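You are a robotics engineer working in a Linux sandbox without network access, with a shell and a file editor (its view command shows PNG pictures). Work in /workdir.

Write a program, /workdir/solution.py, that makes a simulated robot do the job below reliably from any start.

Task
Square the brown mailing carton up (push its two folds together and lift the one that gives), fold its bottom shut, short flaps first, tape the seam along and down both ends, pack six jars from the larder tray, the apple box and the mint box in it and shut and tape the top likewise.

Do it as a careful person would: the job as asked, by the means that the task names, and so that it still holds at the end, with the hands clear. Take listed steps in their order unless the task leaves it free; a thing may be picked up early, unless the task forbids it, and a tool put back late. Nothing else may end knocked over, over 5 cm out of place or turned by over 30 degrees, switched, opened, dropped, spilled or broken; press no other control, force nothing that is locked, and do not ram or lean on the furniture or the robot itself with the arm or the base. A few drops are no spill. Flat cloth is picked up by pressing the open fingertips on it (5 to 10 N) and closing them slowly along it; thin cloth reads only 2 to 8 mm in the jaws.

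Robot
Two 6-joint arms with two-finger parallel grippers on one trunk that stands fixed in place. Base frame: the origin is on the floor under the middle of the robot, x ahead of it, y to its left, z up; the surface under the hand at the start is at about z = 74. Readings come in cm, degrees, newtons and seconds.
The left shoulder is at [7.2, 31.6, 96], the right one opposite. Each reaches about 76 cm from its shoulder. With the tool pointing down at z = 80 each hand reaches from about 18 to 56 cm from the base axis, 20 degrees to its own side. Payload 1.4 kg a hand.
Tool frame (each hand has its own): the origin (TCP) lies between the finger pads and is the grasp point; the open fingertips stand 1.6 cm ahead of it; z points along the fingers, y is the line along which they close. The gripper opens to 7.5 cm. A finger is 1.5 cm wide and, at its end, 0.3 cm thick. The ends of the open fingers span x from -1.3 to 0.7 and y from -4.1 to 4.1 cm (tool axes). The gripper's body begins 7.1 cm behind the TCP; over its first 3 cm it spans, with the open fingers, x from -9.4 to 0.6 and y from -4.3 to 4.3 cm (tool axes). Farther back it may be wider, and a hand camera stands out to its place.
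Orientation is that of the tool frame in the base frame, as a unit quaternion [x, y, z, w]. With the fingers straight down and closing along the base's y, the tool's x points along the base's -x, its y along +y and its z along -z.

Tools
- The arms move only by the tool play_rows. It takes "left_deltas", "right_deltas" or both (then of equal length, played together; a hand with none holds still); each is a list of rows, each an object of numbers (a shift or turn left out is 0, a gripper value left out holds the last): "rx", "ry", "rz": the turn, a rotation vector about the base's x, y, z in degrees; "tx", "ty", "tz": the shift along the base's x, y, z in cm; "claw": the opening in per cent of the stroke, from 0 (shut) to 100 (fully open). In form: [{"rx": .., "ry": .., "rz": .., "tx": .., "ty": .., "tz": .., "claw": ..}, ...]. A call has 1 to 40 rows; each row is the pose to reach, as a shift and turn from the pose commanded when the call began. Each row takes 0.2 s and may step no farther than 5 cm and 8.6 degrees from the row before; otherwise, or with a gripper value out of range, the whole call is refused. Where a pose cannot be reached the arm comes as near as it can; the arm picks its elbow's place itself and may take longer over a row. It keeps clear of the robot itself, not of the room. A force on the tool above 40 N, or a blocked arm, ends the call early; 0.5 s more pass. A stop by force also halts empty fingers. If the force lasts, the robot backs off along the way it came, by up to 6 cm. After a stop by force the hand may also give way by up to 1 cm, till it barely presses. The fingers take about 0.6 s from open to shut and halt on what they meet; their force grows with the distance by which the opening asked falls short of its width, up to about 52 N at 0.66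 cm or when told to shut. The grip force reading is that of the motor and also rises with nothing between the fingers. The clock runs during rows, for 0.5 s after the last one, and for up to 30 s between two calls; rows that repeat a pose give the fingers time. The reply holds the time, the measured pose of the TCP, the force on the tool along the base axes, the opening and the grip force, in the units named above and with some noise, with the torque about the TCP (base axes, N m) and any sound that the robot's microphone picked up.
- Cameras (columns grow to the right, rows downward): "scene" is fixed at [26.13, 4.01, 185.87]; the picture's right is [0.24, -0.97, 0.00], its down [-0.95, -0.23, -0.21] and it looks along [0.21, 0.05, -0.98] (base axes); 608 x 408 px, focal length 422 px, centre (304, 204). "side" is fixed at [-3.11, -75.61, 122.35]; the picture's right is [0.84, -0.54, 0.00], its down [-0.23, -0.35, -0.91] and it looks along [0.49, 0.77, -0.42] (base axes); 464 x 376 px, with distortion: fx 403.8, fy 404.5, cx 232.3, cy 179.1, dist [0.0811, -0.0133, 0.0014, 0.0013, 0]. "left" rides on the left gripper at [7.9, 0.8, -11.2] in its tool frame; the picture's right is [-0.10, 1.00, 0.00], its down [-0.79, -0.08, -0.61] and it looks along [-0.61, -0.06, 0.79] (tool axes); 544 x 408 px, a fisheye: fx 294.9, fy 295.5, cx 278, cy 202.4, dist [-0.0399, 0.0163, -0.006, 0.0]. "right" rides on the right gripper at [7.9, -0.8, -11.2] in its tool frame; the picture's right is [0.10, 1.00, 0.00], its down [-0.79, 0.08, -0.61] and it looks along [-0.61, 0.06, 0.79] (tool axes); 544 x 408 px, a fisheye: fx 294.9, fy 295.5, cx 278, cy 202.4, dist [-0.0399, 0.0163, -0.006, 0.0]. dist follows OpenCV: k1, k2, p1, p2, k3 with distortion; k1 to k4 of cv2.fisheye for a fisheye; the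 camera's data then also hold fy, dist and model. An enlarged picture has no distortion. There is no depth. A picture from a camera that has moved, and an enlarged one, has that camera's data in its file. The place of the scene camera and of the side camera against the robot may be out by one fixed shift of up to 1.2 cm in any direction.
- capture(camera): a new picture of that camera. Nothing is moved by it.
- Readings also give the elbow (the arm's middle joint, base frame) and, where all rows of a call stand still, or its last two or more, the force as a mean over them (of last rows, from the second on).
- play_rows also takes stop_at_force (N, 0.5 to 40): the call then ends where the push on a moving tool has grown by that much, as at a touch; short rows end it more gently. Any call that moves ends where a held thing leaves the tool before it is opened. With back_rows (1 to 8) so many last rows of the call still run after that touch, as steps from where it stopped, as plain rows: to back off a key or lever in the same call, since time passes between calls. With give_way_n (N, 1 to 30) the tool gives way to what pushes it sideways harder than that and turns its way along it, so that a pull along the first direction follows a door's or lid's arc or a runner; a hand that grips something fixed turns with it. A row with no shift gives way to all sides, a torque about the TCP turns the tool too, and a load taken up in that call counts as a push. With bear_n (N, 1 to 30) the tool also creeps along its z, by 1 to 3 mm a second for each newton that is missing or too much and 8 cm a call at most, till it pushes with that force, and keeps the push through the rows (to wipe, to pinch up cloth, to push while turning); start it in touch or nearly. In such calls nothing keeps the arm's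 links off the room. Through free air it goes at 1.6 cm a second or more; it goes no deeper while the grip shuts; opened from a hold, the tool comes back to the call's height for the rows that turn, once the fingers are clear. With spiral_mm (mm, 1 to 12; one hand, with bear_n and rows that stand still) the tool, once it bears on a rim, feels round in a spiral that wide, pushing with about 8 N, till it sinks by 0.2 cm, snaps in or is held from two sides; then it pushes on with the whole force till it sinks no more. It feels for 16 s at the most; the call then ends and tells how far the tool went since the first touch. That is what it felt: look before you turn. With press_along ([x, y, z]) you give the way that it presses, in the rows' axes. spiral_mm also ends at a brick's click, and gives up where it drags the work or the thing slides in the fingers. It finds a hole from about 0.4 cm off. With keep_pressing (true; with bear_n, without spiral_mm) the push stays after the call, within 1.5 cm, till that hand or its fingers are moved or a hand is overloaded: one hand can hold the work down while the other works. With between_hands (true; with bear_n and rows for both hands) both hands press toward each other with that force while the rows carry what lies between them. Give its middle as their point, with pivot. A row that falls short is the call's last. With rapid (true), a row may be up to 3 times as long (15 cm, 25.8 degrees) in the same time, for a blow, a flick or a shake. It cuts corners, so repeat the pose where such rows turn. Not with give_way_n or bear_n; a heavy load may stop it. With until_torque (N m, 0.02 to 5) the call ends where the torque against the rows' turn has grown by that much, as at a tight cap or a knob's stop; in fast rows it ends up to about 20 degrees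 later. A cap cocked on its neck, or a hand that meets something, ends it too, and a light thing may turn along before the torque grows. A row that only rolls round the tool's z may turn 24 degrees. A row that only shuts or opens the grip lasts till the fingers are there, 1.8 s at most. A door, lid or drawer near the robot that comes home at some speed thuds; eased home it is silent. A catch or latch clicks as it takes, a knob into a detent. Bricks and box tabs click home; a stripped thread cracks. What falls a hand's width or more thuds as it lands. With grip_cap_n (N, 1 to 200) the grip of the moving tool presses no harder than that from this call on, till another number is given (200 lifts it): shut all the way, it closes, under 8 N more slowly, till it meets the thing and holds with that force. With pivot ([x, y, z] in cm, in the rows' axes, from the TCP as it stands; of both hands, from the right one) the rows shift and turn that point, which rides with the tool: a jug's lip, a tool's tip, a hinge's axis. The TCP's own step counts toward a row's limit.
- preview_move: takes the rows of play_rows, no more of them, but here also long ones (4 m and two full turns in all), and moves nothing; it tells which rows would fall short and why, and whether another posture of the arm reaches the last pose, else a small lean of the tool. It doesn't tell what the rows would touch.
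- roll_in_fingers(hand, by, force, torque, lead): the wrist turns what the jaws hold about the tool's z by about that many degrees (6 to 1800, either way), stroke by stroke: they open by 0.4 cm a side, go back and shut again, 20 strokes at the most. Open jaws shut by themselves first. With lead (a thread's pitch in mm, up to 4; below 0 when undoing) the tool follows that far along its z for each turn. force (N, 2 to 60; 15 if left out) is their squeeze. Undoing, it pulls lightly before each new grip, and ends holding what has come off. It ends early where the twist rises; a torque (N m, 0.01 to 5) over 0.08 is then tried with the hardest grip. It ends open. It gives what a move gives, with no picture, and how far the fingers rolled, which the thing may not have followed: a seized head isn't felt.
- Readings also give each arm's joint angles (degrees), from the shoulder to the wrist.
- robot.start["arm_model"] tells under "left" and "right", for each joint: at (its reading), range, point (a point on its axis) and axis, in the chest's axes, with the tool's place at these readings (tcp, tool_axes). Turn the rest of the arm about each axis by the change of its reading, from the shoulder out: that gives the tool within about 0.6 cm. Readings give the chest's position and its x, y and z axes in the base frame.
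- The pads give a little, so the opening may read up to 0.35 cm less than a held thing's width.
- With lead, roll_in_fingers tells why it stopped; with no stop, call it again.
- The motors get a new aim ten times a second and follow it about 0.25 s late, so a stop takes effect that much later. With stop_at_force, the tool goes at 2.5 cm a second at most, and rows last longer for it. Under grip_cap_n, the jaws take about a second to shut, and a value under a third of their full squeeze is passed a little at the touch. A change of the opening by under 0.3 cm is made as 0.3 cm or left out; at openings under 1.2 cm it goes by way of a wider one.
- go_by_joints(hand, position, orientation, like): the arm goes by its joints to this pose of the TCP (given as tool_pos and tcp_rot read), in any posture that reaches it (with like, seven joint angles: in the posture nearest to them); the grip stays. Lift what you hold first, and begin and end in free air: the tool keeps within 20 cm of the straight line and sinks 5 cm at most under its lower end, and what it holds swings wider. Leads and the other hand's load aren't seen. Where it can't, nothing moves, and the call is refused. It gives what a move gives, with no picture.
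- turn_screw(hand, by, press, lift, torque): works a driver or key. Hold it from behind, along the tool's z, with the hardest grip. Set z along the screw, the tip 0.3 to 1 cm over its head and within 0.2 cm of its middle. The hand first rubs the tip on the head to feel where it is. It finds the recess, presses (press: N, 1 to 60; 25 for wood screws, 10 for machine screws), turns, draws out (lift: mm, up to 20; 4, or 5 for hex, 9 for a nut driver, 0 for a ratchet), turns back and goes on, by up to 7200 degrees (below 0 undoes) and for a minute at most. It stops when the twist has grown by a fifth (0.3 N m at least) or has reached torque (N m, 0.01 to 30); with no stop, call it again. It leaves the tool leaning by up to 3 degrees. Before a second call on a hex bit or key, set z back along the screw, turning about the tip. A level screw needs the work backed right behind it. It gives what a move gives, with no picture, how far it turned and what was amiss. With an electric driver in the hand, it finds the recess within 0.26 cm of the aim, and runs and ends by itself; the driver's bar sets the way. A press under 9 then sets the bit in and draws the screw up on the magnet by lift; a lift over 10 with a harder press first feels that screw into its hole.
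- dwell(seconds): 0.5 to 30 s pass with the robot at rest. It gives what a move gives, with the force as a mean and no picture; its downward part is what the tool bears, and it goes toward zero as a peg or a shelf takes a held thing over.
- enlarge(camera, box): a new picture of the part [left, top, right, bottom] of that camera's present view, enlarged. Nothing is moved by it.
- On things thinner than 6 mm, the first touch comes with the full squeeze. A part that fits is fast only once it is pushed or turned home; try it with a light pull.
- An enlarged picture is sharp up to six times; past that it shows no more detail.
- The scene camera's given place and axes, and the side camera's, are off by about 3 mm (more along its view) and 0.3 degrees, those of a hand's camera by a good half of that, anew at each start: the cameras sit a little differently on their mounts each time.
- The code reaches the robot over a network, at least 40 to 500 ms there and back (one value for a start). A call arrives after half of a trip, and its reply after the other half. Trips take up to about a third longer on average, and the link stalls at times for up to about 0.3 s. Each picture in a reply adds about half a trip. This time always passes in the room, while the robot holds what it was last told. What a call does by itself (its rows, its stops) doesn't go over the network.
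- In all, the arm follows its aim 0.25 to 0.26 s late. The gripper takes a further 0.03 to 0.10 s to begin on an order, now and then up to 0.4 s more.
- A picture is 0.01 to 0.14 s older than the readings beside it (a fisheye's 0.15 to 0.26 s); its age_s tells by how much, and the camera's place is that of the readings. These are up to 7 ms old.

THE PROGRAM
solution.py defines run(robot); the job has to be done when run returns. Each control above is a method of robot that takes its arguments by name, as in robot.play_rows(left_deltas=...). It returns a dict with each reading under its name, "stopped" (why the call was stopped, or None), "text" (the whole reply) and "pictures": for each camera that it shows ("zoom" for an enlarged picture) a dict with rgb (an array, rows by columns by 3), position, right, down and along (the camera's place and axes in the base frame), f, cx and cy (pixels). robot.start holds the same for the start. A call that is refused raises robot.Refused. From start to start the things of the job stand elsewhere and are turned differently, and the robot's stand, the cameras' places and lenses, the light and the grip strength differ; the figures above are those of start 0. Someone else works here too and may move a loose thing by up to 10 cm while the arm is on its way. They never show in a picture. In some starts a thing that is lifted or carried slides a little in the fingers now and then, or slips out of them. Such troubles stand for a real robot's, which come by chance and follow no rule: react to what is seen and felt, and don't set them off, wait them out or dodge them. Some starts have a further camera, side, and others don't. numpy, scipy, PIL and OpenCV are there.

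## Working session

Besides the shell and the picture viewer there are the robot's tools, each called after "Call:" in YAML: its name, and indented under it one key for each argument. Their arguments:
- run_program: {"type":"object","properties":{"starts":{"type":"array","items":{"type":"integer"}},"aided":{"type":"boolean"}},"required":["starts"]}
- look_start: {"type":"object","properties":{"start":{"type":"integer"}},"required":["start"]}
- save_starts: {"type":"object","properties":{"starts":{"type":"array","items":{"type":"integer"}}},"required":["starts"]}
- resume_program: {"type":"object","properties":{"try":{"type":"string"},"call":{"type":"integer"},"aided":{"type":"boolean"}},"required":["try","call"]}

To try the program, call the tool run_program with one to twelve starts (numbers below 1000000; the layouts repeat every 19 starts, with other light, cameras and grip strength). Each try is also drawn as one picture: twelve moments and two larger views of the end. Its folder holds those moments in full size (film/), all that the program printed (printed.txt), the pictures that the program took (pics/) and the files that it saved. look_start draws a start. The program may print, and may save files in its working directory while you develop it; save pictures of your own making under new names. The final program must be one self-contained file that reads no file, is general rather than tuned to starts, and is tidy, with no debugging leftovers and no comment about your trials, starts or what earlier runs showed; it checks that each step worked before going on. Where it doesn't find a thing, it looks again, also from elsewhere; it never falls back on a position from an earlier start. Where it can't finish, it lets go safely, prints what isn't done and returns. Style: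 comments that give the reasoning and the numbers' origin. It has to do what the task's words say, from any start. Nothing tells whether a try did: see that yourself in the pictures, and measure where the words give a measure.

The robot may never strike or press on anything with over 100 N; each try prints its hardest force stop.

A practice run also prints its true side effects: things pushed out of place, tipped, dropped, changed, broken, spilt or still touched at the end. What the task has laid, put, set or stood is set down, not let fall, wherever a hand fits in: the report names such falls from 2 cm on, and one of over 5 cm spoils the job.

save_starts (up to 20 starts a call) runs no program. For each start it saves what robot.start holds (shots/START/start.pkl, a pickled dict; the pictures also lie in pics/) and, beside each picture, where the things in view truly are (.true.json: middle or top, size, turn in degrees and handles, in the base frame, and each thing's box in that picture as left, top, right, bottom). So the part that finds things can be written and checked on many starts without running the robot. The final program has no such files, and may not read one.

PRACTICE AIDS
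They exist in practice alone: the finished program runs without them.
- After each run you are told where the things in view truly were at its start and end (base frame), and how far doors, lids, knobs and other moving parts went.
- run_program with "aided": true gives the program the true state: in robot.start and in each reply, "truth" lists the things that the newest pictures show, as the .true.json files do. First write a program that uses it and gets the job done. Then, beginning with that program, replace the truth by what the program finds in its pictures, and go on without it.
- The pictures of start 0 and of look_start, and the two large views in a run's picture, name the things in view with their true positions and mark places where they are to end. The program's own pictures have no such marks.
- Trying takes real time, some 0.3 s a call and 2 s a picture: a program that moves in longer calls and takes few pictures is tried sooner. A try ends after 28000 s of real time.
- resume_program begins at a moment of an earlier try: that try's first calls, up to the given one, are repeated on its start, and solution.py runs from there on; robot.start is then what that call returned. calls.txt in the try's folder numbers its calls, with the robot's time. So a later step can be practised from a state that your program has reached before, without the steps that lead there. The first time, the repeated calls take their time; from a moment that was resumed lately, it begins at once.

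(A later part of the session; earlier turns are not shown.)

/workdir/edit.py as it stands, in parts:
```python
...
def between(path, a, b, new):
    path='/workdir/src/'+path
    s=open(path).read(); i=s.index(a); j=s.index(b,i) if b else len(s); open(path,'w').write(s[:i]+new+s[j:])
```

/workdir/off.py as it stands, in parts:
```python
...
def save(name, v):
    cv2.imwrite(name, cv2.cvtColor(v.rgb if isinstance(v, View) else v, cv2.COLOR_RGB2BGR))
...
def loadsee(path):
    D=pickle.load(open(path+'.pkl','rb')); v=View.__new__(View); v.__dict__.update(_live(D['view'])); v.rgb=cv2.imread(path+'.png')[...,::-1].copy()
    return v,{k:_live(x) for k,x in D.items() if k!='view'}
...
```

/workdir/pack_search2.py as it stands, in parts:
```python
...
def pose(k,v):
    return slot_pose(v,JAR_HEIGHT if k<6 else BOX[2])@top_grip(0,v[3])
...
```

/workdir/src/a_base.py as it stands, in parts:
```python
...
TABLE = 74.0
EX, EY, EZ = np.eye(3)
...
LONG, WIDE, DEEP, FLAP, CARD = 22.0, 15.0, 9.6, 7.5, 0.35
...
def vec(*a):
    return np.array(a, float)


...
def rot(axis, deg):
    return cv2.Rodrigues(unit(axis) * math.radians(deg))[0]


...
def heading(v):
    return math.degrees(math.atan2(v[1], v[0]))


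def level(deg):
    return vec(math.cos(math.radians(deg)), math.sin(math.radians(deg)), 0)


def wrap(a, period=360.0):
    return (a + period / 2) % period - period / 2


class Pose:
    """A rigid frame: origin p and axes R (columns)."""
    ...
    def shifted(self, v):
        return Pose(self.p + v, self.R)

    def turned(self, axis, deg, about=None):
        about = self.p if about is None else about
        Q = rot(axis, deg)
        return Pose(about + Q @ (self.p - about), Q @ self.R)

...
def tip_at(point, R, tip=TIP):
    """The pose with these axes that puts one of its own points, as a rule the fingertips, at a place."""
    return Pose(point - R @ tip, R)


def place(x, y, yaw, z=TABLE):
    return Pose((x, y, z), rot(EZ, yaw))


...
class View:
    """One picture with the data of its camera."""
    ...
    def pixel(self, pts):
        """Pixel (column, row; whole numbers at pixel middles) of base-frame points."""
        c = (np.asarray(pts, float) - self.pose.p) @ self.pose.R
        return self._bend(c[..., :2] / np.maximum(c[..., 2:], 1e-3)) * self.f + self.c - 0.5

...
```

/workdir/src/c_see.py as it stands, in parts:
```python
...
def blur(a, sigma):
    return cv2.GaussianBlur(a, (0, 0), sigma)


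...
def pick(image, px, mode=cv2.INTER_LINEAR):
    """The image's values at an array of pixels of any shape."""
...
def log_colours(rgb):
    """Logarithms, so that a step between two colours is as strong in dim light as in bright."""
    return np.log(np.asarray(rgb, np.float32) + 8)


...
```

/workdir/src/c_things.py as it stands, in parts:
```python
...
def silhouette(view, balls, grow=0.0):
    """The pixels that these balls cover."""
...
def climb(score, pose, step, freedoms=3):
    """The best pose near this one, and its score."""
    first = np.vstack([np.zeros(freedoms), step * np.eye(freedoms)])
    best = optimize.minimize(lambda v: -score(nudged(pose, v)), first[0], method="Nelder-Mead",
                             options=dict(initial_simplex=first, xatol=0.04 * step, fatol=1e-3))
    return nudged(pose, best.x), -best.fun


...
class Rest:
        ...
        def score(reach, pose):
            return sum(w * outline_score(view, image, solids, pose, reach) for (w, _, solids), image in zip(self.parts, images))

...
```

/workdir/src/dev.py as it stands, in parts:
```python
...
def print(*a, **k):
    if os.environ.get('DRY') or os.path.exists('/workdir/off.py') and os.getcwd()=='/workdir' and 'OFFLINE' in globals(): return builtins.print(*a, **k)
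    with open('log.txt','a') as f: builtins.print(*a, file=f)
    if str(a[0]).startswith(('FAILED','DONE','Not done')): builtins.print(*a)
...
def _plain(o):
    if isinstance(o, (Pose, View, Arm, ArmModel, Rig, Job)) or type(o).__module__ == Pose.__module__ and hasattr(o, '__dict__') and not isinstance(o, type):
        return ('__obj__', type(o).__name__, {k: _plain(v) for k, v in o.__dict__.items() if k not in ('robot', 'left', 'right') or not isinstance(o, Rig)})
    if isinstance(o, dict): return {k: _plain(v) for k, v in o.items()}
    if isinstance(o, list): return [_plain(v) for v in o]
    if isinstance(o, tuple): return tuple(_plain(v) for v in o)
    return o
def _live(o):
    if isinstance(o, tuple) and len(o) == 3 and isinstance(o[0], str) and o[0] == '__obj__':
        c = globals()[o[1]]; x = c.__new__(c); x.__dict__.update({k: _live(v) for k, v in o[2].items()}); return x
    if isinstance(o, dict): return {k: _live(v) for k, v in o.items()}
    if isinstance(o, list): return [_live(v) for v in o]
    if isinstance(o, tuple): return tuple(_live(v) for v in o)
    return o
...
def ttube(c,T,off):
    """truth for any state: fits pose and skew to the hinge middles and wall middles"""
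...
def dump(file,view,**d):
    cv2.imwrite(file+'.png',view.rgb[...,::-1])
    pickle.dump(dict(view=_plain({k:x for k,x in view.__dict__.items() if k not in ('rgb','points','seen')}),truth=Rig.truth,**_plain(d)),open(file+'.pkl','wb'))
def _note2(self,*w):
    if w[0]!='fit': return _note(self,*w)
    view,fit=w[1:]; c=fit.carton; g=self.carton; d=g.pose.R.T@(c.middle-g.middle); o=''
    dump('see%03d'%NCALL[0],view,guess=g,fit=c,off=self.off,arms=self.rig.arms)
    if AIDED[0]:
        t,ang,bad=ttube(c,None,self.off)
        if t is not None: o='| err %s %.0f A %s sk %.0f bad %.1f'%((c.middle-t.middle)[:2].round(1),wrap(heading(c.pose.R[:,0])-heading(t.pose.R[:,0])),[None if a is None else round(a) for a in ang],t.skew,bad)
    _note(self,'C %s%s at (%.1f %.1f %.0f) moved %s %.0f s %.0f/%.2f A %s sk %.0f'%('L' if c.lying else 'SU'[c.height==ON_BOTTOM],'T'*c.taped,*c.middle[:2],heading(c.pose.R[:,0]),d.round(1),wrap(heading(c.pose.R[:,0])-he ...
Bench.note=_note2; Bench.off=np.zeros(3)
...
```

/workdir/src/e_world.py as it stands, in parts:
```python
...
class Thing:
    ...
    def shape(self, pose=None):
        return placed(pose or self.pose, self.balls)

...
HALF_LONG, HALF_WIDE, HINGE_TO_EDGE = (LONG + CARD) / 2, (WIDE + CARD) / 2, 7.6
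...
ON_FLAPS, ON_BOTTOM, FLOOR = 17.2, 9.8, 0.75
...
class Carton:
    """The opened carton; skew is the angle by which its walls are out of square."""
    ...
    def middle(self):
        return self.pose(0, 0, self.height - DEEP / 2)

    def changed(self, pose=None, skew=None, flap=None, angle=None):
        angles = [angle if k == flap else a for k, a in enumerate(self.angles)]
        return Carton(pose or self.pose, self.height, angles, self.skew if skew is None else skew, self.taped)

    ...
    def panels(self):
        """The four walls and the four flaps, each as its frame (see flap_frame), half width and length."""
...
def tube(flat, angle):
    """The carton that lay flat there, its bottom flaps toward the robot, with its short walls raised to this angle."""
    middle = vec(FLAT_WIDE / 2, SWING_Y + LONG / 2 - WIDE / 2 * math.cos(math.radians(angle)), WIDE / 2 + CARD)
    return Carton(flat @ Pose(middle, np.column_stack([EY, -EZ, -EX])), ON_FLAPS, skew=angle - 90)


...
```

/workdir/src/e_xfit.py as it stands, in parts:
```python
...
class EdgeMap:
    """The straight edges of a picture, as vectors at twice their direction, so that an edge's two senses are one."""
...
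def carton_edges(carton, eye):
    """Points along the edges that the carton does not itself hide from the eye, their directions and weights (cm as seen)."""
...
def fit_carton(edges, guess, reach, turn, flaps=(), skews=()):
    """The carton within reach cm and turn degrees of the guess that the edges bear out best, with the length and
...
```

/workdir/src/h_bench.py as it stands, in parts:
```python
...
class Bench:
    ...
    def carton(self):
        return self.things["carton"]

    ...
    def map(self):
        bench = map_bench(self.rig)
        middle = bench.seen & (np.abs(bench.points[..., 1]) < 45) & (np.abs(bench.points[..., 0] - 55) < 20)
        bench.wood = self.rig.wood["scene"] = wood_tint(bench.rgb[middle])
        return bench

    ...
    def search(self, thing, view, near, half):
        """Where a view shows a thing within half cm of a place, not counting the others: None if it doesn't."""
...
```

```bash
cd /workdir && cat > k.py <<'E'
exec(open('/workdir/off.py').read())
def hidden_by(v,arms): return silhouette(v,np.vstack([a.shape(a.at) for a in arms.values()]),0.5)
def draw(v,c,img,col):
    for p in v.pixel(carton_edges(c,v.pose.p)[0]): cv2.circle(img,tuple(int(round(x*4)) for x in p),3,col,-1,cv2.LINE_AA,shift=2)
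v,D=loadsee('runs/064_start42/see102'); g=D['guess']
t,ang,bad=ttube(g,D['truth'],D['off']); print(g.pose.p,heading(g.pose.R[:,0]),t.pose.p,heading(t.pose.R[:,0]),t.skew,ang,bad)
H=hidden_by(v,D['arms']); E=EdgeMap(v,H)
print(E.score(*carton_edges(t,v.pose.p)), E.score(*carton_edges(g,v.pose.p)))
t0=time.time(); f=fit_carton(E,g,12,25,(),range(-8,9,2)); print(f.score,f.share,f.carton.pose.p,heading(f.carton.pose.R[:,0]),f.carton.skew,time.time()-t0)
img=v.rgb.copy(); img[H]//=2; draw(v,t,img,(0,255,0)); draw(v,f.carton,img,(255,0,255))
m=np.hypot(E.fine[...,0],E.fine[...,1]); e=np.dstack([np.clip(m*400,0,255).astype(np.uint8)]*3)
save('v.png',np.hstack([img,e]))
E
OMP_NUM_THREADS=1 python3 k.py
```

```text
[41. -6. 74.] 130.0 [40.71 -6.37 74.  ] 129.5508381138991 0.12191345495512368 [None, 0.0, None, 0.1] 0.05821184780884181
1.6216199957206752 -11.60231487003841
6.86991323776991 0.044008817045011056 [40.56 -6.22 74.  ] 129.17835245221116 0 1.5376336574554443
```

View /workdir/v.png

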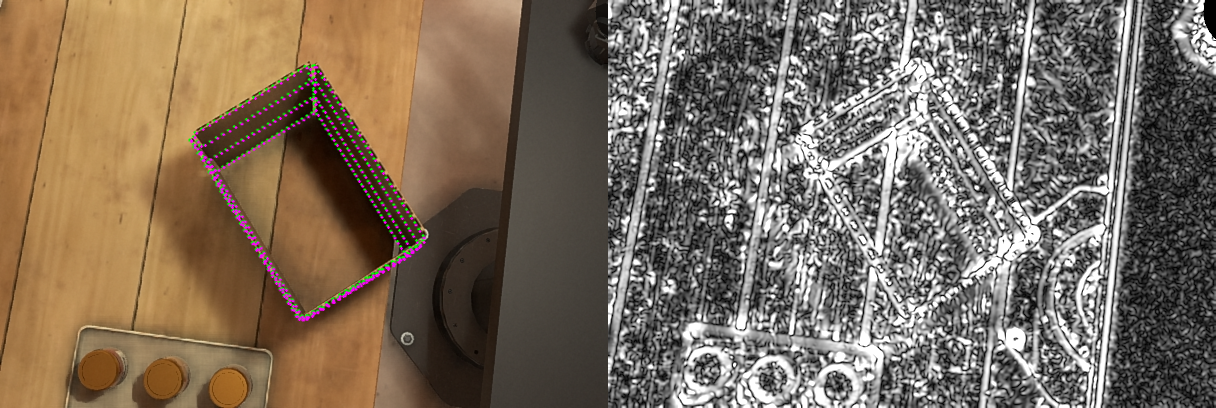

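```bash
cd /workdir && for d in runs/05[5-9]* runs/06*; do n=$(ls $d/see*.pkl 2>/dev/null | wc -l); [ $n -gt 0 ] && echo -n "$(basename $d):$n "; done; echo; grep -n "def blur\|def pick\|def log_colours\|def climb\|def silhouette" -A9 src/*.py | cut -d- -f3- | head -70
```

```text
055_start19:36 055_start28:29 056_start19:5 057_start19:20 058_start2:31 058_start24:18 058_start25:23 058_start28:25 058_start39:20 059_start41:46 059_start42:20 059_start43:34 059_start44:41 059_start46:42 059_start47:49 059_start51:43 059_start52:42 059_start57:44 059_start58:17 064_start41:45 064_start42:13 064_start43:38 064_start58:39 064_start65:26 064_start66:31 
src/c_see.py:5:def blur(a, sigma):
    return cv2.GaussianBlur(a, (0, 0), sigma)


def disc(radius):
    n = 2 * max(1, int(round(radius))) + 1
    return cv2.getStructuringElement(cv2.MORPH_ELLIPSE, (n, n))


src/c_see.py:14:def pick(image, px, mode=cv2.INTER_LINEAR):
    """The image's values at an array of pixels of any shape."""
    flat = np.ascontiguousarray(px, np.float32).reshape(-1, 2)
    n = len(flat)
    flat = np.pad(flat, ((0, -n % 1024), (0, 0))).reshape(-1, 1024, 2)
    out = cv2.remap(image, flat, None, mode)
    return out.reshape((-1,) + image.shape[2:])[:n].reshape(px.shape[:-1] + image.shape[2:])


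def sample(view, pts, mask=None):

src/c_see.py:77:def log_colours(rgb):
    """Logarithms, so that a step between two colours is as strong in dim light as in bright."""
    return np.log(np.asarray(rgb, np.float32) + 8)


def find_flat_carton(bench):
    """The flat carton's frame (x toward its top flaps, y toward its left fold) by its outline, creases and two slots."""
    res, best = 0.2, (-np.inf, None)

    def score_map(frame, half):

src/c_things.py:54:def silhouette(view, balls, grow=0.0):
    """The pixels that these balls cover."""
    mask = np.zeros(view.rgb.shape[:2], np.uint8)
    for ball in balls:
        if (ball[:3] - view.pose.p) @ view.pose.R[:, 2] > 1:
            middle = np.clip(view.pixel(ball[:3]), -4000, 4000).round().astype(int)
            cv2.circle(mask, tuple(map(int, middle)), int((ball[3] + grow) * cm_in_pixels(view, ball[:3])), 1, -1)
    return mask > 0



src/c_things.py:96:def climb(score, pose, step, freedoms=3):
    """The best pose near this one, and its score."""
    first = np.vstack([np.zeros(freedoms), step * np.eye(freedoms)])
    best = optimize.minimize(lambda v: -score(nudged(pose, v)), first[0], method="Nelder-Mead",
                             options=dict(initial_simplex=first, xatol=0.04 * step, fatol=1e-3))
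    return nudged(pose, best.x), -best.fun


def blobs(view, image, z, middle, half, radius):
    """Places at a height where a colour fills a disc of this radius, the fullest first."""
```

```bash
cd /workdir && cat > ev2.py <<'E'
"""cases for the carton fit: python3 ev2.py build"""
exec(open('/workdir/off.py').read())
from multiprocessing import Pool
import re
def hidden_by(v,arms): return silhouette(v,np.vstack([a.shape(a.at) for a in arms.values()]),0.5)
def draw(v,c,img,col):
    for p in v.pixel(carton_edges(c,v.pose.p)[0]): cv2.circle(img,tuple(int(round(x*4)) for x in p),3,col,-1,cv2.LINE_AA,shift=2)
def ref(c): return c.panels()[2][0](0,0,4.8) if c.lying else c.pose.p
def err(t,c): return np.r_[(t.pose.R.T@(ref(c)-ref(t)))[[0,2] if c.lying else [0,1]],wrap(heading(c.pose.R[:,0])-heading(t.pose.R[:,0]))]
def case(p):
    v,D=loadsee(p); g=D['guess']; kind=D.get('kind')
    if kind:
        g=tube(g,2) if kind=='flat' else tube(*g) if kind=='tube' else Carton(g.pose,g.height,g.angles)
        run,n=p.split('/')[1],int(p.split('/see')[1][:3]); L=open('runs/%s/log.txt'%run if os.path.exists('runs/%s/log.txt'%run) else 'runs/%s/printed.txt'%run).read()
        snaps=[int(m[1]) for m in re.finditer(r'\[(\d+)\] \| heard: .*snap',L)]
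        g.taped=kind=='carton' and min(g.angles)>80 and any(0<n-k<28 for k in snaps)
    if not D['truth']: return None
    t,ang,bad=ttube(g,D['truth'],D['off'])
    if t is None or bad>0.6: return None
    H=hidden_by(v,D['arms']); return dict(p=p,g=g,t=t,ang=ang,H=np.packbits(H),view={k:x for k,x in v.__dict__.items() if k!='rgb'})
def load(c):
    v=View.__new__(View); v.__dict__.update(c['view']); v.rgb=cv2.imread(c['p']+'.png')[...,::-1].copy()
    return v,np.unpackbits(c['H'])[:v.rgb.shape[0]*v.rgb.shape[1]].reshape(v.rgb.shape[:2])>0
def kind(c):
    t=c['t']; return ('flat' if t.skew<-60 else 'lying') if t.lying else ('up' if t.height==ON_BOTTOM else 'st')+str(sum(a>35 for a in t.angles))
if __name__=='__main__' and sys.argv[1:]==['build']:
    files=sorted(f[:-4] for f in glob.glob('runs/0[5-9]*/see*.pkl'))
    with Pool(2) as P: R=[r for r in P.map(case,files,8) if r]
    pickle.dump(_plain(R),open('cases.pkl','wb')); print(len(files),len(R),collections.Counter(map(kind,R)))
E
OMP_NUM_THREADS=1 python3 ev2.py build 2>&1 | tail -5
cat > k.py <<'E'
__name__='x'; exec(open('/workdir/ev2.py').read()); __name__='__main__'
R=_live(pickle.load(open('cases.pkl','rb')))
Old=EdgeMap
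def finish(self,field,shown,sig):
    self.fine, self.coarse = (np.dstack([(blur(field, a) - blur(field, b)) * gain * shown[..., None], shown]) for a, b, gain in sig)
class Blur(Old):
    S=1.5; T=1.0; C=0.008
    def __init__(self, view, hidden):
        self.view = view
        c = blur(log_colours(view.rgb), self.S)
        gy, gx = np.gradient(2 * c - c.mean(-1, keepdims=True), axis=(0, 1))
        xx, yy, xy = (blur((a * b).mean(-1), self.T) for a, b in ((gx, gx), (gy, gy), (gx, gy)))
        size = np.sqrt(xx + yy) + 1e-6; shown = (~hidden).astype(np.float32)
        finish(self,np.dstack([yy - xx, -2 * xy]) * (shown / (size * (size + self.C)))[..., None],shown,((1.0, 6.0, 1.6), (2.5, 10.0, 2.0)))
class Bank(Old):
    L=4.0; C=0.008; K=8; S=0.9; G=1.0
    def __init__(self, view, hidden):
        self.view = view
        c = log_colours(view.rgb); c=2 * c - c.mean(-1, keepdims=True)
        n=int(2.5*self.L); y,x=np.mgrid[-n:n+1,-n:n+1]; field=0; total=0
        for a in np.arange(self.K)*np.pi/self.K:
            al,ac=x*np.cos(a)+y*np.sin(a),y*np.cos(a)-x*np.sin(a)
            k=np.exp(-.5*((al/self.L)**2+(ac/self.S)**2))*ac; k/=(k*ac).sum()
            e=blur((cv2.filter2D(c,-1,k.astype(np.float32))**2).mean(-1),1.0)
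            field=field+e[...,None]*np.float32([np.cos(2*a),np.sin(2*a)]); total=total+e
        size=np.sqrt(total)+1e-6; shown = (~hidden).astype(np.float32)
        finish(self,field*(self.G*shown/(size*(size+self.C)))[...,None],shown,((1.0, 6.0, 1.6), (2.5, 10.0, 2.0)))
def var(base,**k): return type('V',(base,),k)
VARS=eval(sys.argv[1])
def one(c):
    v,H=load(c); t=c['t']; out=[]
    P,W,Wt=carton_edges(t,v.pose.p); m=t.middle
    sp=np.arange(-8,8.01,.4); sh=np.stack(np.meshgrid(sp,sp,[0.]),-1).reshape(-1,3)
    for V in VARS.values():
        E=V(v,H); vis=Wt@pick(E.fine,v.pixel(P))[:,2]+5
        def sc(pose): mv=pose@Pose(-m); return E.score(mv(P),W@mv.R.T,Wt)
        near=sh[np.linalg.norm(sh,axis=1)<.6]; s0=near[E.score(P,W,Wt,near).argmax()]
        pose,s=climb(sc,Pose(m+s0),.15)
        far=np.linalg.norm(sh-(pose.p-m),axis=1)>1.3; w=E.score(P[::2],W[::2],2*Wt[::2],sh[far]).max()
        w2=max(E.score(mv(P[::2]),W[::2]@mv.R.T,2*Wt[::2],sh[::2]).max() for mv in (Pose(m).turned(EZ,a)@Pose(-m) for a in (-15,15)))
        out.append([s/vis,w/vis,w2/vis,*(pose.p-m)[:2],heading(pose.R[:,0])])
    return out
R=R[::int(sys.argv[2])]+[c for c in R if '064_start42/see10' in c['p']]
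with Pool(2) as P: O=np.array(P.map(one,R,4))
runs=np.array([c['p'].split('/')[1] for c in R])
for r in set(runs): O[runs==r,:,3:5]-=np.median(O[runs==r,:,3:5],0)
for k,n in enumerate(VARS):
    o=O[:,k]; sd=np.std(o[:,2]); d=np.hypot(o[:,3],o[:,4])
    print('%-8s true'%n,np.percentile(o[:,0],[1,5,50]).round(3),'wrong',np.percentile(o[:,2],[50,95,99]).round(3),'true-shifted',np.percentile(o[:,0]-o[:,1],[1,5,50]).round(3),'AUC-ish %.2f'%((np.percentile(o[:,0],3)-np.percentile(o[:,2],97))/(np.median(o[:,0])-np.median(o[:,2]))),'d',np.percentile(d,[50,95]).round(2),'yaw',np.percentile(np.abs(o[:,5]),[50,95]).round(1),'42:',o[-1,:3].round(3))
E
OMP_NUM_THREADS=1 python3 k.py "dict(old=Old,b15=Blur,b2=var(Blur,S=2.0,C=0.005),bank4=Bank,bank6=var(Bank,L=6.0,K=12),bank3=var(Bank,L=3.0),bank4c=var(Bank,C=0.02))" 4
```

```text
    return self._map_async(func, iterable, mapstar, chunksize).get()
           ~~~~~~~~~~~~~~~~~~~~~~~~~~~~~~~~~~~~~~~~~~~~~~~~~~~~~~~^^
    raise self._value
AttributeError: 'Arm' object has no attribute 'jaws'Traceback (most recent call last):
  File "/workdir/k.py", line 2, in <module>
    R=_live(pickle.load(open('cases.pkl','rb')))
                        ~~~~^^^^^^^^^^^^^^^^^^
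FileNotFoundError: [Errno 2] No such file or directory: 'cases.pkl'
```

```bash
cd /workdir && sed -i 's/^def hidden_by(v,arms): return/Arm.jaws=0.0\ndef hidden_by(v,arms): return/' ev2.py && export OMP_NUM_THREADS=1 && python3 ev2.py build 2>&1 | tail -5 && time python3 k.py "dict(old=Old,b15=Blur,b2=var(Blur,S=2.0,C=0.005),bank4=Bank,bank6=var(Bank,L=6.0,K=12),bank3=var(Bank,L=3.0),bank4c=var(Bank,C=0.02))" 4
```

```text
777 690 Counter({'st4': 128, 'lying': 101, 'up0': 88, 'flat': 73, 'st3': 66, 'st2': 49, 'st0': 45, 'st1': 44, 'up4': 33, 'up3': 24, 'up1': 22, 'up2': 17})Traceback (most recent call last):
  File "/workdir/k.py", line 44, in <module>
    with Pool(2) as P: O=np.array(P.map(one,R,4))
                                  ~~~~~^^^^^^^^^
    return self._map_async(func, iterable, mapstar, chunksize).get()
           ~~~~~~~~~~~~~~~~~~~~~~~~~~~~~~~~~~~~~~~~~~~~~~~~~~~~~~~^^
    raise self._value
    put(task)
    ~~~^^^^^^
    self._send_bytes(_ForkingPickler.dumps(obj))
                     ~~~~~~~~~~~~~~~~~~~~~^^^^^
    cls(buf, protocol).dump(obj)
    ~~~~~~~~~~~~~~~~~~~~~~~^^^^^
_pickle.PicklingError: Can't pickle <class 'x.Carton'>: import of module 'x' failed

real	0m0.603s
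user	0m0.536s
sys	0m0.067s
```

```bash
cd /workdir && export OMP_NUM_THREADS=1 && sed -i "1s/.*/exec(open('\/workdir\/ev2.py').read())/" k.py && time python3 k.py "dict(old=Old,b15=Blur,b2=var(Blur,S=2.0,C=0.005),bank4=Bank,bank6=var(Bank,L=6.0,K=12),bank3=var(Bank,L=3.0),bank4c=var(Bank,C=0.02))" 4 2>&1 | tail -8
```

```text
old      true [0.08 0.11 0.22] wrong [-0.08 -0.01  0.  ] true-shifted [0.04 0.07 0.13] AUC-ish 0.38 d [0.16 0.39] yaw [0.3 1. ] 42: [ 0.04 -0.03 -0.12]
b15      true [0.04 0.07 0.18] wrong [-0.07  0.01  0.03] true-shifted [0.03 0.05 0.12] AUC-ish 0.17 d [0.2  0.47] yaw [0.3 1.2] 42: [ 0.   -0.05 -0.12]
b2       true [-0.    0.06  0.14] wrong [-0.06  0.02  0.07] true-shifted [0.01 0.04 0.1 ] AUC-ish 0.01 d [0.23 0.55] yaw [0.4 1.7] 42: [ 0.   -0.06 -0.12]
bank4    true [0.07 0.12 0.2 ] wrong [-0.09 -0.05 -0.04] true-shifted [0.04 0.08 0.14] AUC-ish 0.54 d [0.07 0.29] yaw [0.2 0.9] 42: [ 0.06 -0.05 -0.14]
bank6    true [0.11 0.14 0.21] wrong [-0.09 -0.04 -0.02] true-shifted [0.04 0.08 0.14] AUC-ish 0.57 d [0.07 0.29] yaw [0.2 0.8] 42: [ 0.11 -0.02 -0.13]
bank3    true [0.05 0.1  0.18] wrong [-0.1  -0.05 -0.04] true-shifted [0.04 0.07 0.13] AUC-ish 0.51 d [0.07 0.29] yaw [0.2 0.8] 42: [ 0.03 -0.06 -0.14]
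bank4c   true [0.07 0.11 0.18] wrong [-0.1  -0.05 -0.05] true-shifted [0.04 0.08 0.13] AUC-ish 0.56 d [0.07 0.28] yaw [0.2 0.8] 42: [ 0.05 -0.06 -0.14]
real	2m58.312s
user	5m42.173s
sys	0m2.517s
```

```bash
cd /workdir && export OMP_NUM_THREADS=1 && time python3 k.py "dict(b6=var(Bank,L=6.0,K=12,C=0.02),b8=var(Bank,L=8.0,K=12,C=0.015),b8k=var(Bank,L=8.0,K=16,C=0.015),b11=var(Bank,L=11.0,K=20,C=0.015),b8s=var(Bank,L=8.0,K=16,C=0.015,S=0.7),b8c=var(Bank,L=8.0,K=16,C=0.04))" 5 2>&1 | tail -8
```

```text
b6       true [0.08 0.11 0.19] wrong [-0.1  -0.05 -0.03] true-shifted [0.04 0.07 0.14] AUC-ish 0.51 d [0.08 0.26] yaw [0.2 0.7] 42: [ 0.1  -0.03 -0.14]
b8       true [0.08 0.11 0.18] wrong [-0.1  -0.04 -0.02] true-shifted [0.04 0.06 0.13] AUC-ish 0.50 d [0.08 0.28] yaw [0.2 0.9] 42: [ 0.12 -0.02 -0.13]
b8k      true [0.09 0.12 0.19] wrong [-0.1  -0.04 -0.02] true-shifted [0.04 0.07 0.14] AUC-ish 0.49 d [0.08 0.27] yaw [0.2 0.8] 42: [ 0.1  -0.03 -0.13]
b11      true [0.07 0.1  0.17] wrong [-0.1  -0.04 -0.02] true-shifted [0.03 0.06 0.13] AUC-ish 0.46 d [0.08 0.32] yaw [0.2 0.8] 42: [ 0.08 -0.04 -0.13]
b8s      true [0.11 0.14 0.22] wrong [-0.1  -0.04 -0.02] true-shifted [0.05 0.07 0.15] AUC-ish 0.54 d [0.07 0.27] yaw [0.2 0.7] 42: [ 0.14 -0.01 -0.13]
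b8c      true [0.05 0.09 0.15] wrong [-0.11 -0.05 -0.04] true-shifted [0.04 0.06 0.12] AUC-ish 0.48 d [0.08 0.3 ] yaw [0.2 0.7] 42: [ 0.09 -0.04 -0.14]
real	4m44.885s
user	9m4.073s
sys	0m1.:00s
```

```bash
cd /workdir && cat edit.py && cp src/e_xfit.py /tmp/e_xfit_old.py && python3 - <<'E'
exec(open('/workdir/edit.py').read())
between('e_xfit.py','        c = blur(log_colours(view.rgb), 0.8)','        # Taking off the wider','''        colours = log_colours(view.rgb)
        colours = 2 * colours - colours.mean(-1, keepdims=True)     # card and wood differ more in tint than in brightness
        # The flutes make a cut edge a row of dashes some 9 pixels apart, so steps are averaged over more than that length.
        y, x = np.mgrid[-16:17, -16:17].astype(np.float32)
        field, total = 0, 0
        for angle in np.arange(12) * math.pi / 12:
            along, across = x * math.cos(angle) + y * math.sin(angle), y * math.cos(angle) - x * math.sin(angle)
            kernel = across * np.exp(-0.5 * ((along / 6.5) ** 2 + (across / 0.75) ** 2))
            energy = blur((cv2.filter2D(colours, -1, kernel / (kernel * across).sum()) ** 2).mean(-1), 1.0)
            field, total = field + energy[..., None] * np.float32([math.cos(2 * angle), math.sin(2 * angle)]), total + energy
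        size, shown = np.sqrt(total) + 1e-6, (~hidden).astype(np.float32)
        field *= (shown / (size * (size + 0.01)))[..., None]
''')
E
sed -n 1,32p src/e_xfit.py
```

```text
def sub(path, old, new, n=1):
    path='/workdir/src/'+path
    s=open(path).read(); assert s.count(old)>=1, (path, old[:70]); open(path,'w').write(s.replace(old,new) if n==0 else s.replace(old,new,n))
def between(path, a, b, new):
    path='/workdir/src/'+path
    s=open(path).read(); i=s.index(a); j=s.index(b,i) if b else len(s); open(path,'w').write(s[:i]+new+s[j:])


# ----------------------------------------------------------- seeing the carton

class EdgeMap:
    """The straight edges of a picture, as vectors at twice their direction, so that an edge's two senses are one."""

    def __init__(self, view, hidden):
        self.view = view
        colours = log_colours(view.rgb)
        colours = 2 * colours - colours.mean(-1, keepdims=True)     # card and wood differ more in tint than in brightness
        # The flutes make a cut edge a row of dashes some 9 pixels apart, so steps are averaged over more than that length.
        y, x = np.mgrid[-16:17, -16:17].astype(np.float32)
        field, total = 0, 0
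        for angle in np.arange(12) * math.pi / 12:
            along, across = x * math.cos(angle) + y * math.sin(angle), y * math.cos(angle) - x * math.sin(angle)
            kernel = across * np.exp(-0.5 * ((along / 6.5) ** 2 + (across / 0.75) ** 2))
            energy = blur((cv2.filter2D(colours, -1, kernel / (kernel * across).sum()) ** 2).mean(-1), 1.0)
            field, total = field + energy[..., None] * np.float32([math.cos(2 * angle), math.sin(2 * angle)]), total + energy
        size, shown = np.sqrt(total) + 1e-6, (~hidden).astype(np.float32)
        field *= (shown / (size * (size + 0.01)))[..., None]
        # Taking off the wider neighbourhood leaves nothing of the wood's grain.
        self.fine, self.coarse = (np.dstack([(blur(field, a) - blur(field, b)) * gain * shown[..., None], shown])
                                  for a, b, gain in ((1.0, 6.0, 1.6), (2.5, 10.0, 2.0)))

    def score(self, points, ways, weights, shifts=np.zeros(3), coarse=False):
        """The length of edge (cm) found at these points, less a fifth of what is in view; one for each shift."""
        step = self.view.pixel(points + 0.1 * ways) - self.view.pixel(points)
        u, v = step.T / (np.linalg.norm(step, axis=1) + 1e-9)
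        wanted = np.column_stack([u * u - v * v, 2 * u * v, np.full(len(u), -0.2)]) * weights[:, None]
        found = pick(self.coarse if coarse else self.fine, self.view.pixel(points + shifts[..., None, :]))
        return (found * wanted).sum((-1, -2))
```

```bash
cd /workdir && cat > ev3.py <<'E'
"""full carton fits on the logged looks: ev3.py every [jolt]"""
exec(open('/workdir/ev2.py').read())
R=_live(pickle.load(open('cases.pkl','rb'))); JOLT=float(sys.argv[2]) if len(sys.argv)>2 else 0
def free_flaps(g):
    a=g.angles
    if g.lying or g.taped or min(a)>80: return ()
    return (3,) if a[3]>30 else (2,) if a[2]>30 and a[2]<80 else () if max(a[:2])>80 else (0,) if a[0]>30 else (1,) if a[1]>30 else ()
def one(k):
    c=R[k]; v,H=load(c); g,t=c['g'],c['t']; rng=np.random.default_rng(k); t0=time.process_time()
    E=EdgeMap(v,H)
    if JOLT: g=g.changed(g.pose.turned(EZ,rng.uniform(-15,15),g.middle).shifted(JOLT*level(rng.uniform(0,360))))
    f=fit_carton(E,g,12,25,free_flaps(g)); cpu=time.process_time()-t0; w=None
    if kind(c) in('st0','up0'): w=g.changed(tip_at(vec(*g.pose.p[:2],TABLE+HALF_WIDE+CARD/2),g.pose.R@rot(EX,-90),vec(0,0,g.height-DEEP/2)))
    if kind(c)=='lying': w=g.changed(place(*g.middle[:2],heading(g.pose.R[:,0])),0.0)
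    return f,(fit_carton(E,w,12,25) if w else None),cpu
ks=list(range(0,len(R),int(sys.argv[1])))+[k for k,c in enumerate(R) if '064_start42/see10' in c['p']]
with Pool(2) as P: O=P.map(one,ks,4)
offs={}; E={}
for k,(f,w,cpu) in zip(ks,O): offs.setdefault(R[k]['p'].split('/')[1],[]).append(ref(f.carton)-ref(R[k]['t']))
for k,(f,w,cpu) in zip(ks,O):
    c=R[k]; t=c['t']; t=t.changed(t.pose.shifted(np.median(offs[c['p'].split('/')[1]],0)*(1,1,0))); e=err(t,f.carton)
    da=[0 if b is None or j not in free_flaps(c['g']) else a-b for j,(a,b) in enumerate(zip(f.carton.angles,c['ang']))]
    E.setdefault(kind(c),[]).append([*e,f.share,w.share if w else np.nan])
    if np.abs(e[:2]).max()>.7 or abs(e[2])>2.5 or np.abs(da).max()>18 or f.share<.06 or (w and w.score>f.score-5):
        print(c['p'][5:].replace('start',''),kind(c),'e',e.round(1),'s %.0f/%.2f'%f[:2],w and 'w %.0f/%.2f'%w[:2],np.round(f.carton.angles).astype(int),[a if a is None else round(a) for a in c['ang']],round(f.carton.skew),round(t.skew))
for k,e in sorted(E.items()): e=np.array(e); print(k,len(e),'med',np.median(e,0)[:3],'mad',1.5*np.median(np.abs(e-np.median(e,0)),0)[:3],'share',np.percentile(e[:,3],[0,10,50]),'wrong',np.percentile(e[:,4],[50,100]))
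print('cpu',np.mean([o[2] for o in O]))
E
export OMP_NUM_THREADS=1; time python3 ev3.py 3 6 2>&1 | tail -45
```

```text
059_42/see109_carton st0 e [-0.1 -0.1 -0.2] s 10/0.10 w 10/0.14 [0 0 0 0] [None, 0, 0, 0] 0 0
059_51/see358_carton up0 e [ 0.1 -0.  -0.1] s 12/0.11 w 10/0.11 [-1  0 -1  1] [None, 0, -1, 1] 0 1
064_43/see246 st4 e [ 0.1  0.1 -0.5] s -0/-0.00 None [90 90 90 90] [None, 88, None, 52] 0 -1
064_43/see329 st4 e [ 0.1  0.1 -1. ] s -2/-0.01 None [90 90 90 90] [None, 88, None, 52] 0 -1
flat 24 med [ 0.07 -0.    0.29] mad [0.25 0.05 0.27] share [0.16 0.16 0.2 ] wrong [nan nan]
lying 34 med [-0.05  0.02  0.02] mad [0.15 0.05 0.28] share [0.13 0.16 0.23] wrong [-0.03  0.06]
st0 18 med [-0.   -0.01  0.01] mad [0.06 0.04 0.34] share [0.1  0.13 0.19] wrong [0.04 0.14]
st1 16 med [-0.05 -0.    0.03] mad [0.04 0.06 0.26] share [0.16 0.17 0.21] wrong [nan nan]
st2 14 med [-0.01  0.   -0.01] mad [0.06 0.04 0.57] share [0.15 0.16 0.23] wrong [nan nan]
st3 22 med [-0.01 -0.03  0.04] mad [0.08 0.08 0.44] share [0.14 0.17 0.21] wrong [nan nan]
st4 42 med [ 0.    0.01 -0.15] mad [0.11 0.06 0.25] share [-0.01  0.16  0.25] wrong [nan nan]
up0 29 med [ 0.01 -0.01  0.25] mad [0.03 0.03 0.3 ] share [0.11 0.15 0.21] wrong [0.07 0.16]
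up1 7 med [-0.02 -0.    0.1 ] mad [0.02 0.12 1.  ] share [0.09 0.12 0.2 ] wrong [nan nan]
up2 6 med [0.07 0.03 0.32] mad [0.06 0.01 0.22] share [0.2  0.21 0.23] wrong [nan nan]
up3 8 med [-0.07 -0.03  0.23] mad [0.09 0.07 0.93] share [0.16 0.17 0.21] wrong [nan nan]
up4 11 med [ 0.03 -0.04  0.13] mad [0.06 0.04 0.11] share [0.12 0.14 0.25] wrong [nan nan]
cpu 1.6441971184372288
real	4m6.696s
user	7m38.671s
sys	0m17.525s
```

```bash
cd /workdir && grep -h "moved" runs/059*/log.txt runs/064*/log.txt runs/058*/log.txt 2>/dev/null | wc -l; for d in runs/058* runs/059* runs/064*; do f=$d/log.txt; [ -f $f ] || f=$d/printed.txt; python3 - $f <<'E'
import re,sys,math
L=open(sys.argv[1]).read().split('\n'); o=[]
for l in L:
    m=re.search(r'moved \[\s*(-?[\d.]+)\s+(-?[\d.]+)',l)
    if m and math.hypot(float(m[1]),float(m[2]))>3.5: o.append(l[:60].replace('  ',' '))
    if 'thud' in l: o.append(l[:6]+'THUD')
print(sys.argv[1].split('/')[1],' || '.join(o[:5]))
E
done; grep -n "MISHAP\|level\|packed\|true place\|blocked" runs/064_start41/log.txt | cut -c1-110
```

```text
883
058_start2 [203] 410s carton moved [ 8.1 -18.7  0. ] 18.8 at [52.4 11 || [220] 448s carton moved [ 9.2  0. -13.2] 9.7 at [56.1 10.
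058_start24 
058_start25 [174] 372s carton moved [ 4.2 -16.4  0. ] 21.4 at [53.1 8 || [191] 412s carton moved [ 5.2  0. -12. ] 15.7 at [56.7 6
058_start28 [185] 332s carton moved [ 9.5 -15.9  0. ] 12.3 at [52.7 10 || [202] 365s carton moved [ 10.3  0. -12.9] 7.1 at [55.3 11.
058_start39 [182] 353s carton moved [ 2.6 -14.5  0. ] 24.3 at [53.2 3
059_start41   [377THUD
059_start42   [152THUD || [177] 333s carton moved [2.9 2.1 0. ] -2.5 at [38.9 -5.1] 13
059_start43   [306THUD
059_start44 
059_start46 
059_start47 
059_start51 
059_start52 
059_start57 
059_start58 
064_start41 [216] 478s C L at (46.8 -11.4 128) moved [-6.9 0. -0.4] 13
064_start42 [112] 215s C L at (38.5 -16.8 136) moved [-6.2 0. 11.5] 6  || [113] 215s C L at (38.5 -16.8 136) moved [-6.2 0. 11.5] 6  || [114] 215s C L at (38.5 -16.8 137) moved [-6.2 0. 11.5] 6  || [117] 215s C L at (38.5 -16.8 136) moved [-6.2 0. 11.5] 6 
064_start43   [354THUD
064_start58 [205] 480s C ST at (43.6 -9.5 151) moved [-3.8 -4.5 1.7] 36 || [222] 524s C ST at (44.3 -13.6 155) moved [-7.9 -4.5 2.7] 4 || [239] 567s C ST at (43.5 -17.0 152) moved [-10.6 -4.5  4.9 || [256] 610s C ST at (43.4 -19.3 150) moved [-12.6 -4.5  6.  || [273] 657s C ST at (42.5 -21.3 150) moved [-14.1 -4.5  7.6
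064_start65   [250THUD
064_start66 [222] 480s C U at (40.8 11.4 90) moved [16.2 2.8 -4.7] -25  || [227] 480s C U at (40.9 -8.4 90) moved [-19.8  0.1  0. ] - || [230] 480s C U at (40.9 -3.8 90) moved [-15.2 -0.  0. ] 0
36:[134] 288s level first -0.16
39:[145] 310s level second -0.43
96:[244] 548s packed jar 1 [-0.14 -0.28  0.  ]
97:[244] 548s    true place off [ 0.23 -0.44] z 4.0 tilt 0
105:[261] 583s packed jar 3 [-0.35 -0.15 -0.  ]
106:[261] 583s    true place off [ 0.13 -0.22] z 4.0 tilt 0
114:[278] 616s packed jar 2 [-0.29  0.02  0.  ]
115:[278] 616s    true place off [0.11 0.1 ] z 4.0 tilt 0
123:[295] 651s packed jar 6 [-0.21  0.15  0.  ]
124:[295] 651s    true place off [-0.21  0.01] z 3.7 tilt 0
135:[324] 712s packed jar 4 [0.06 0.21 0.  ]
136:[324] 712s    true place off [0.49 0.14] z 3.9 tilt 6
144:[342] 758s packed jar 5 [0.1  0.02 0.  ]
145:[342] 758s    true place off [ 0.33 -0.12] z 3.8 tilt 5
156:[372] 826s packed apple box [-0.06  0.15  0.  ]
157:[372] 826s    true place off [ 0.36 -0.11] z 4.3 tilt 0
168:[401] 892s packed mint box [-0.21  0.2   0.  ]
169:[401] 892s    true place off [ 0.21 -0.14] z 4.3 tilt 0
180:[429] 964s level first 0.1
183:[440] 986s level second -0.31
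```

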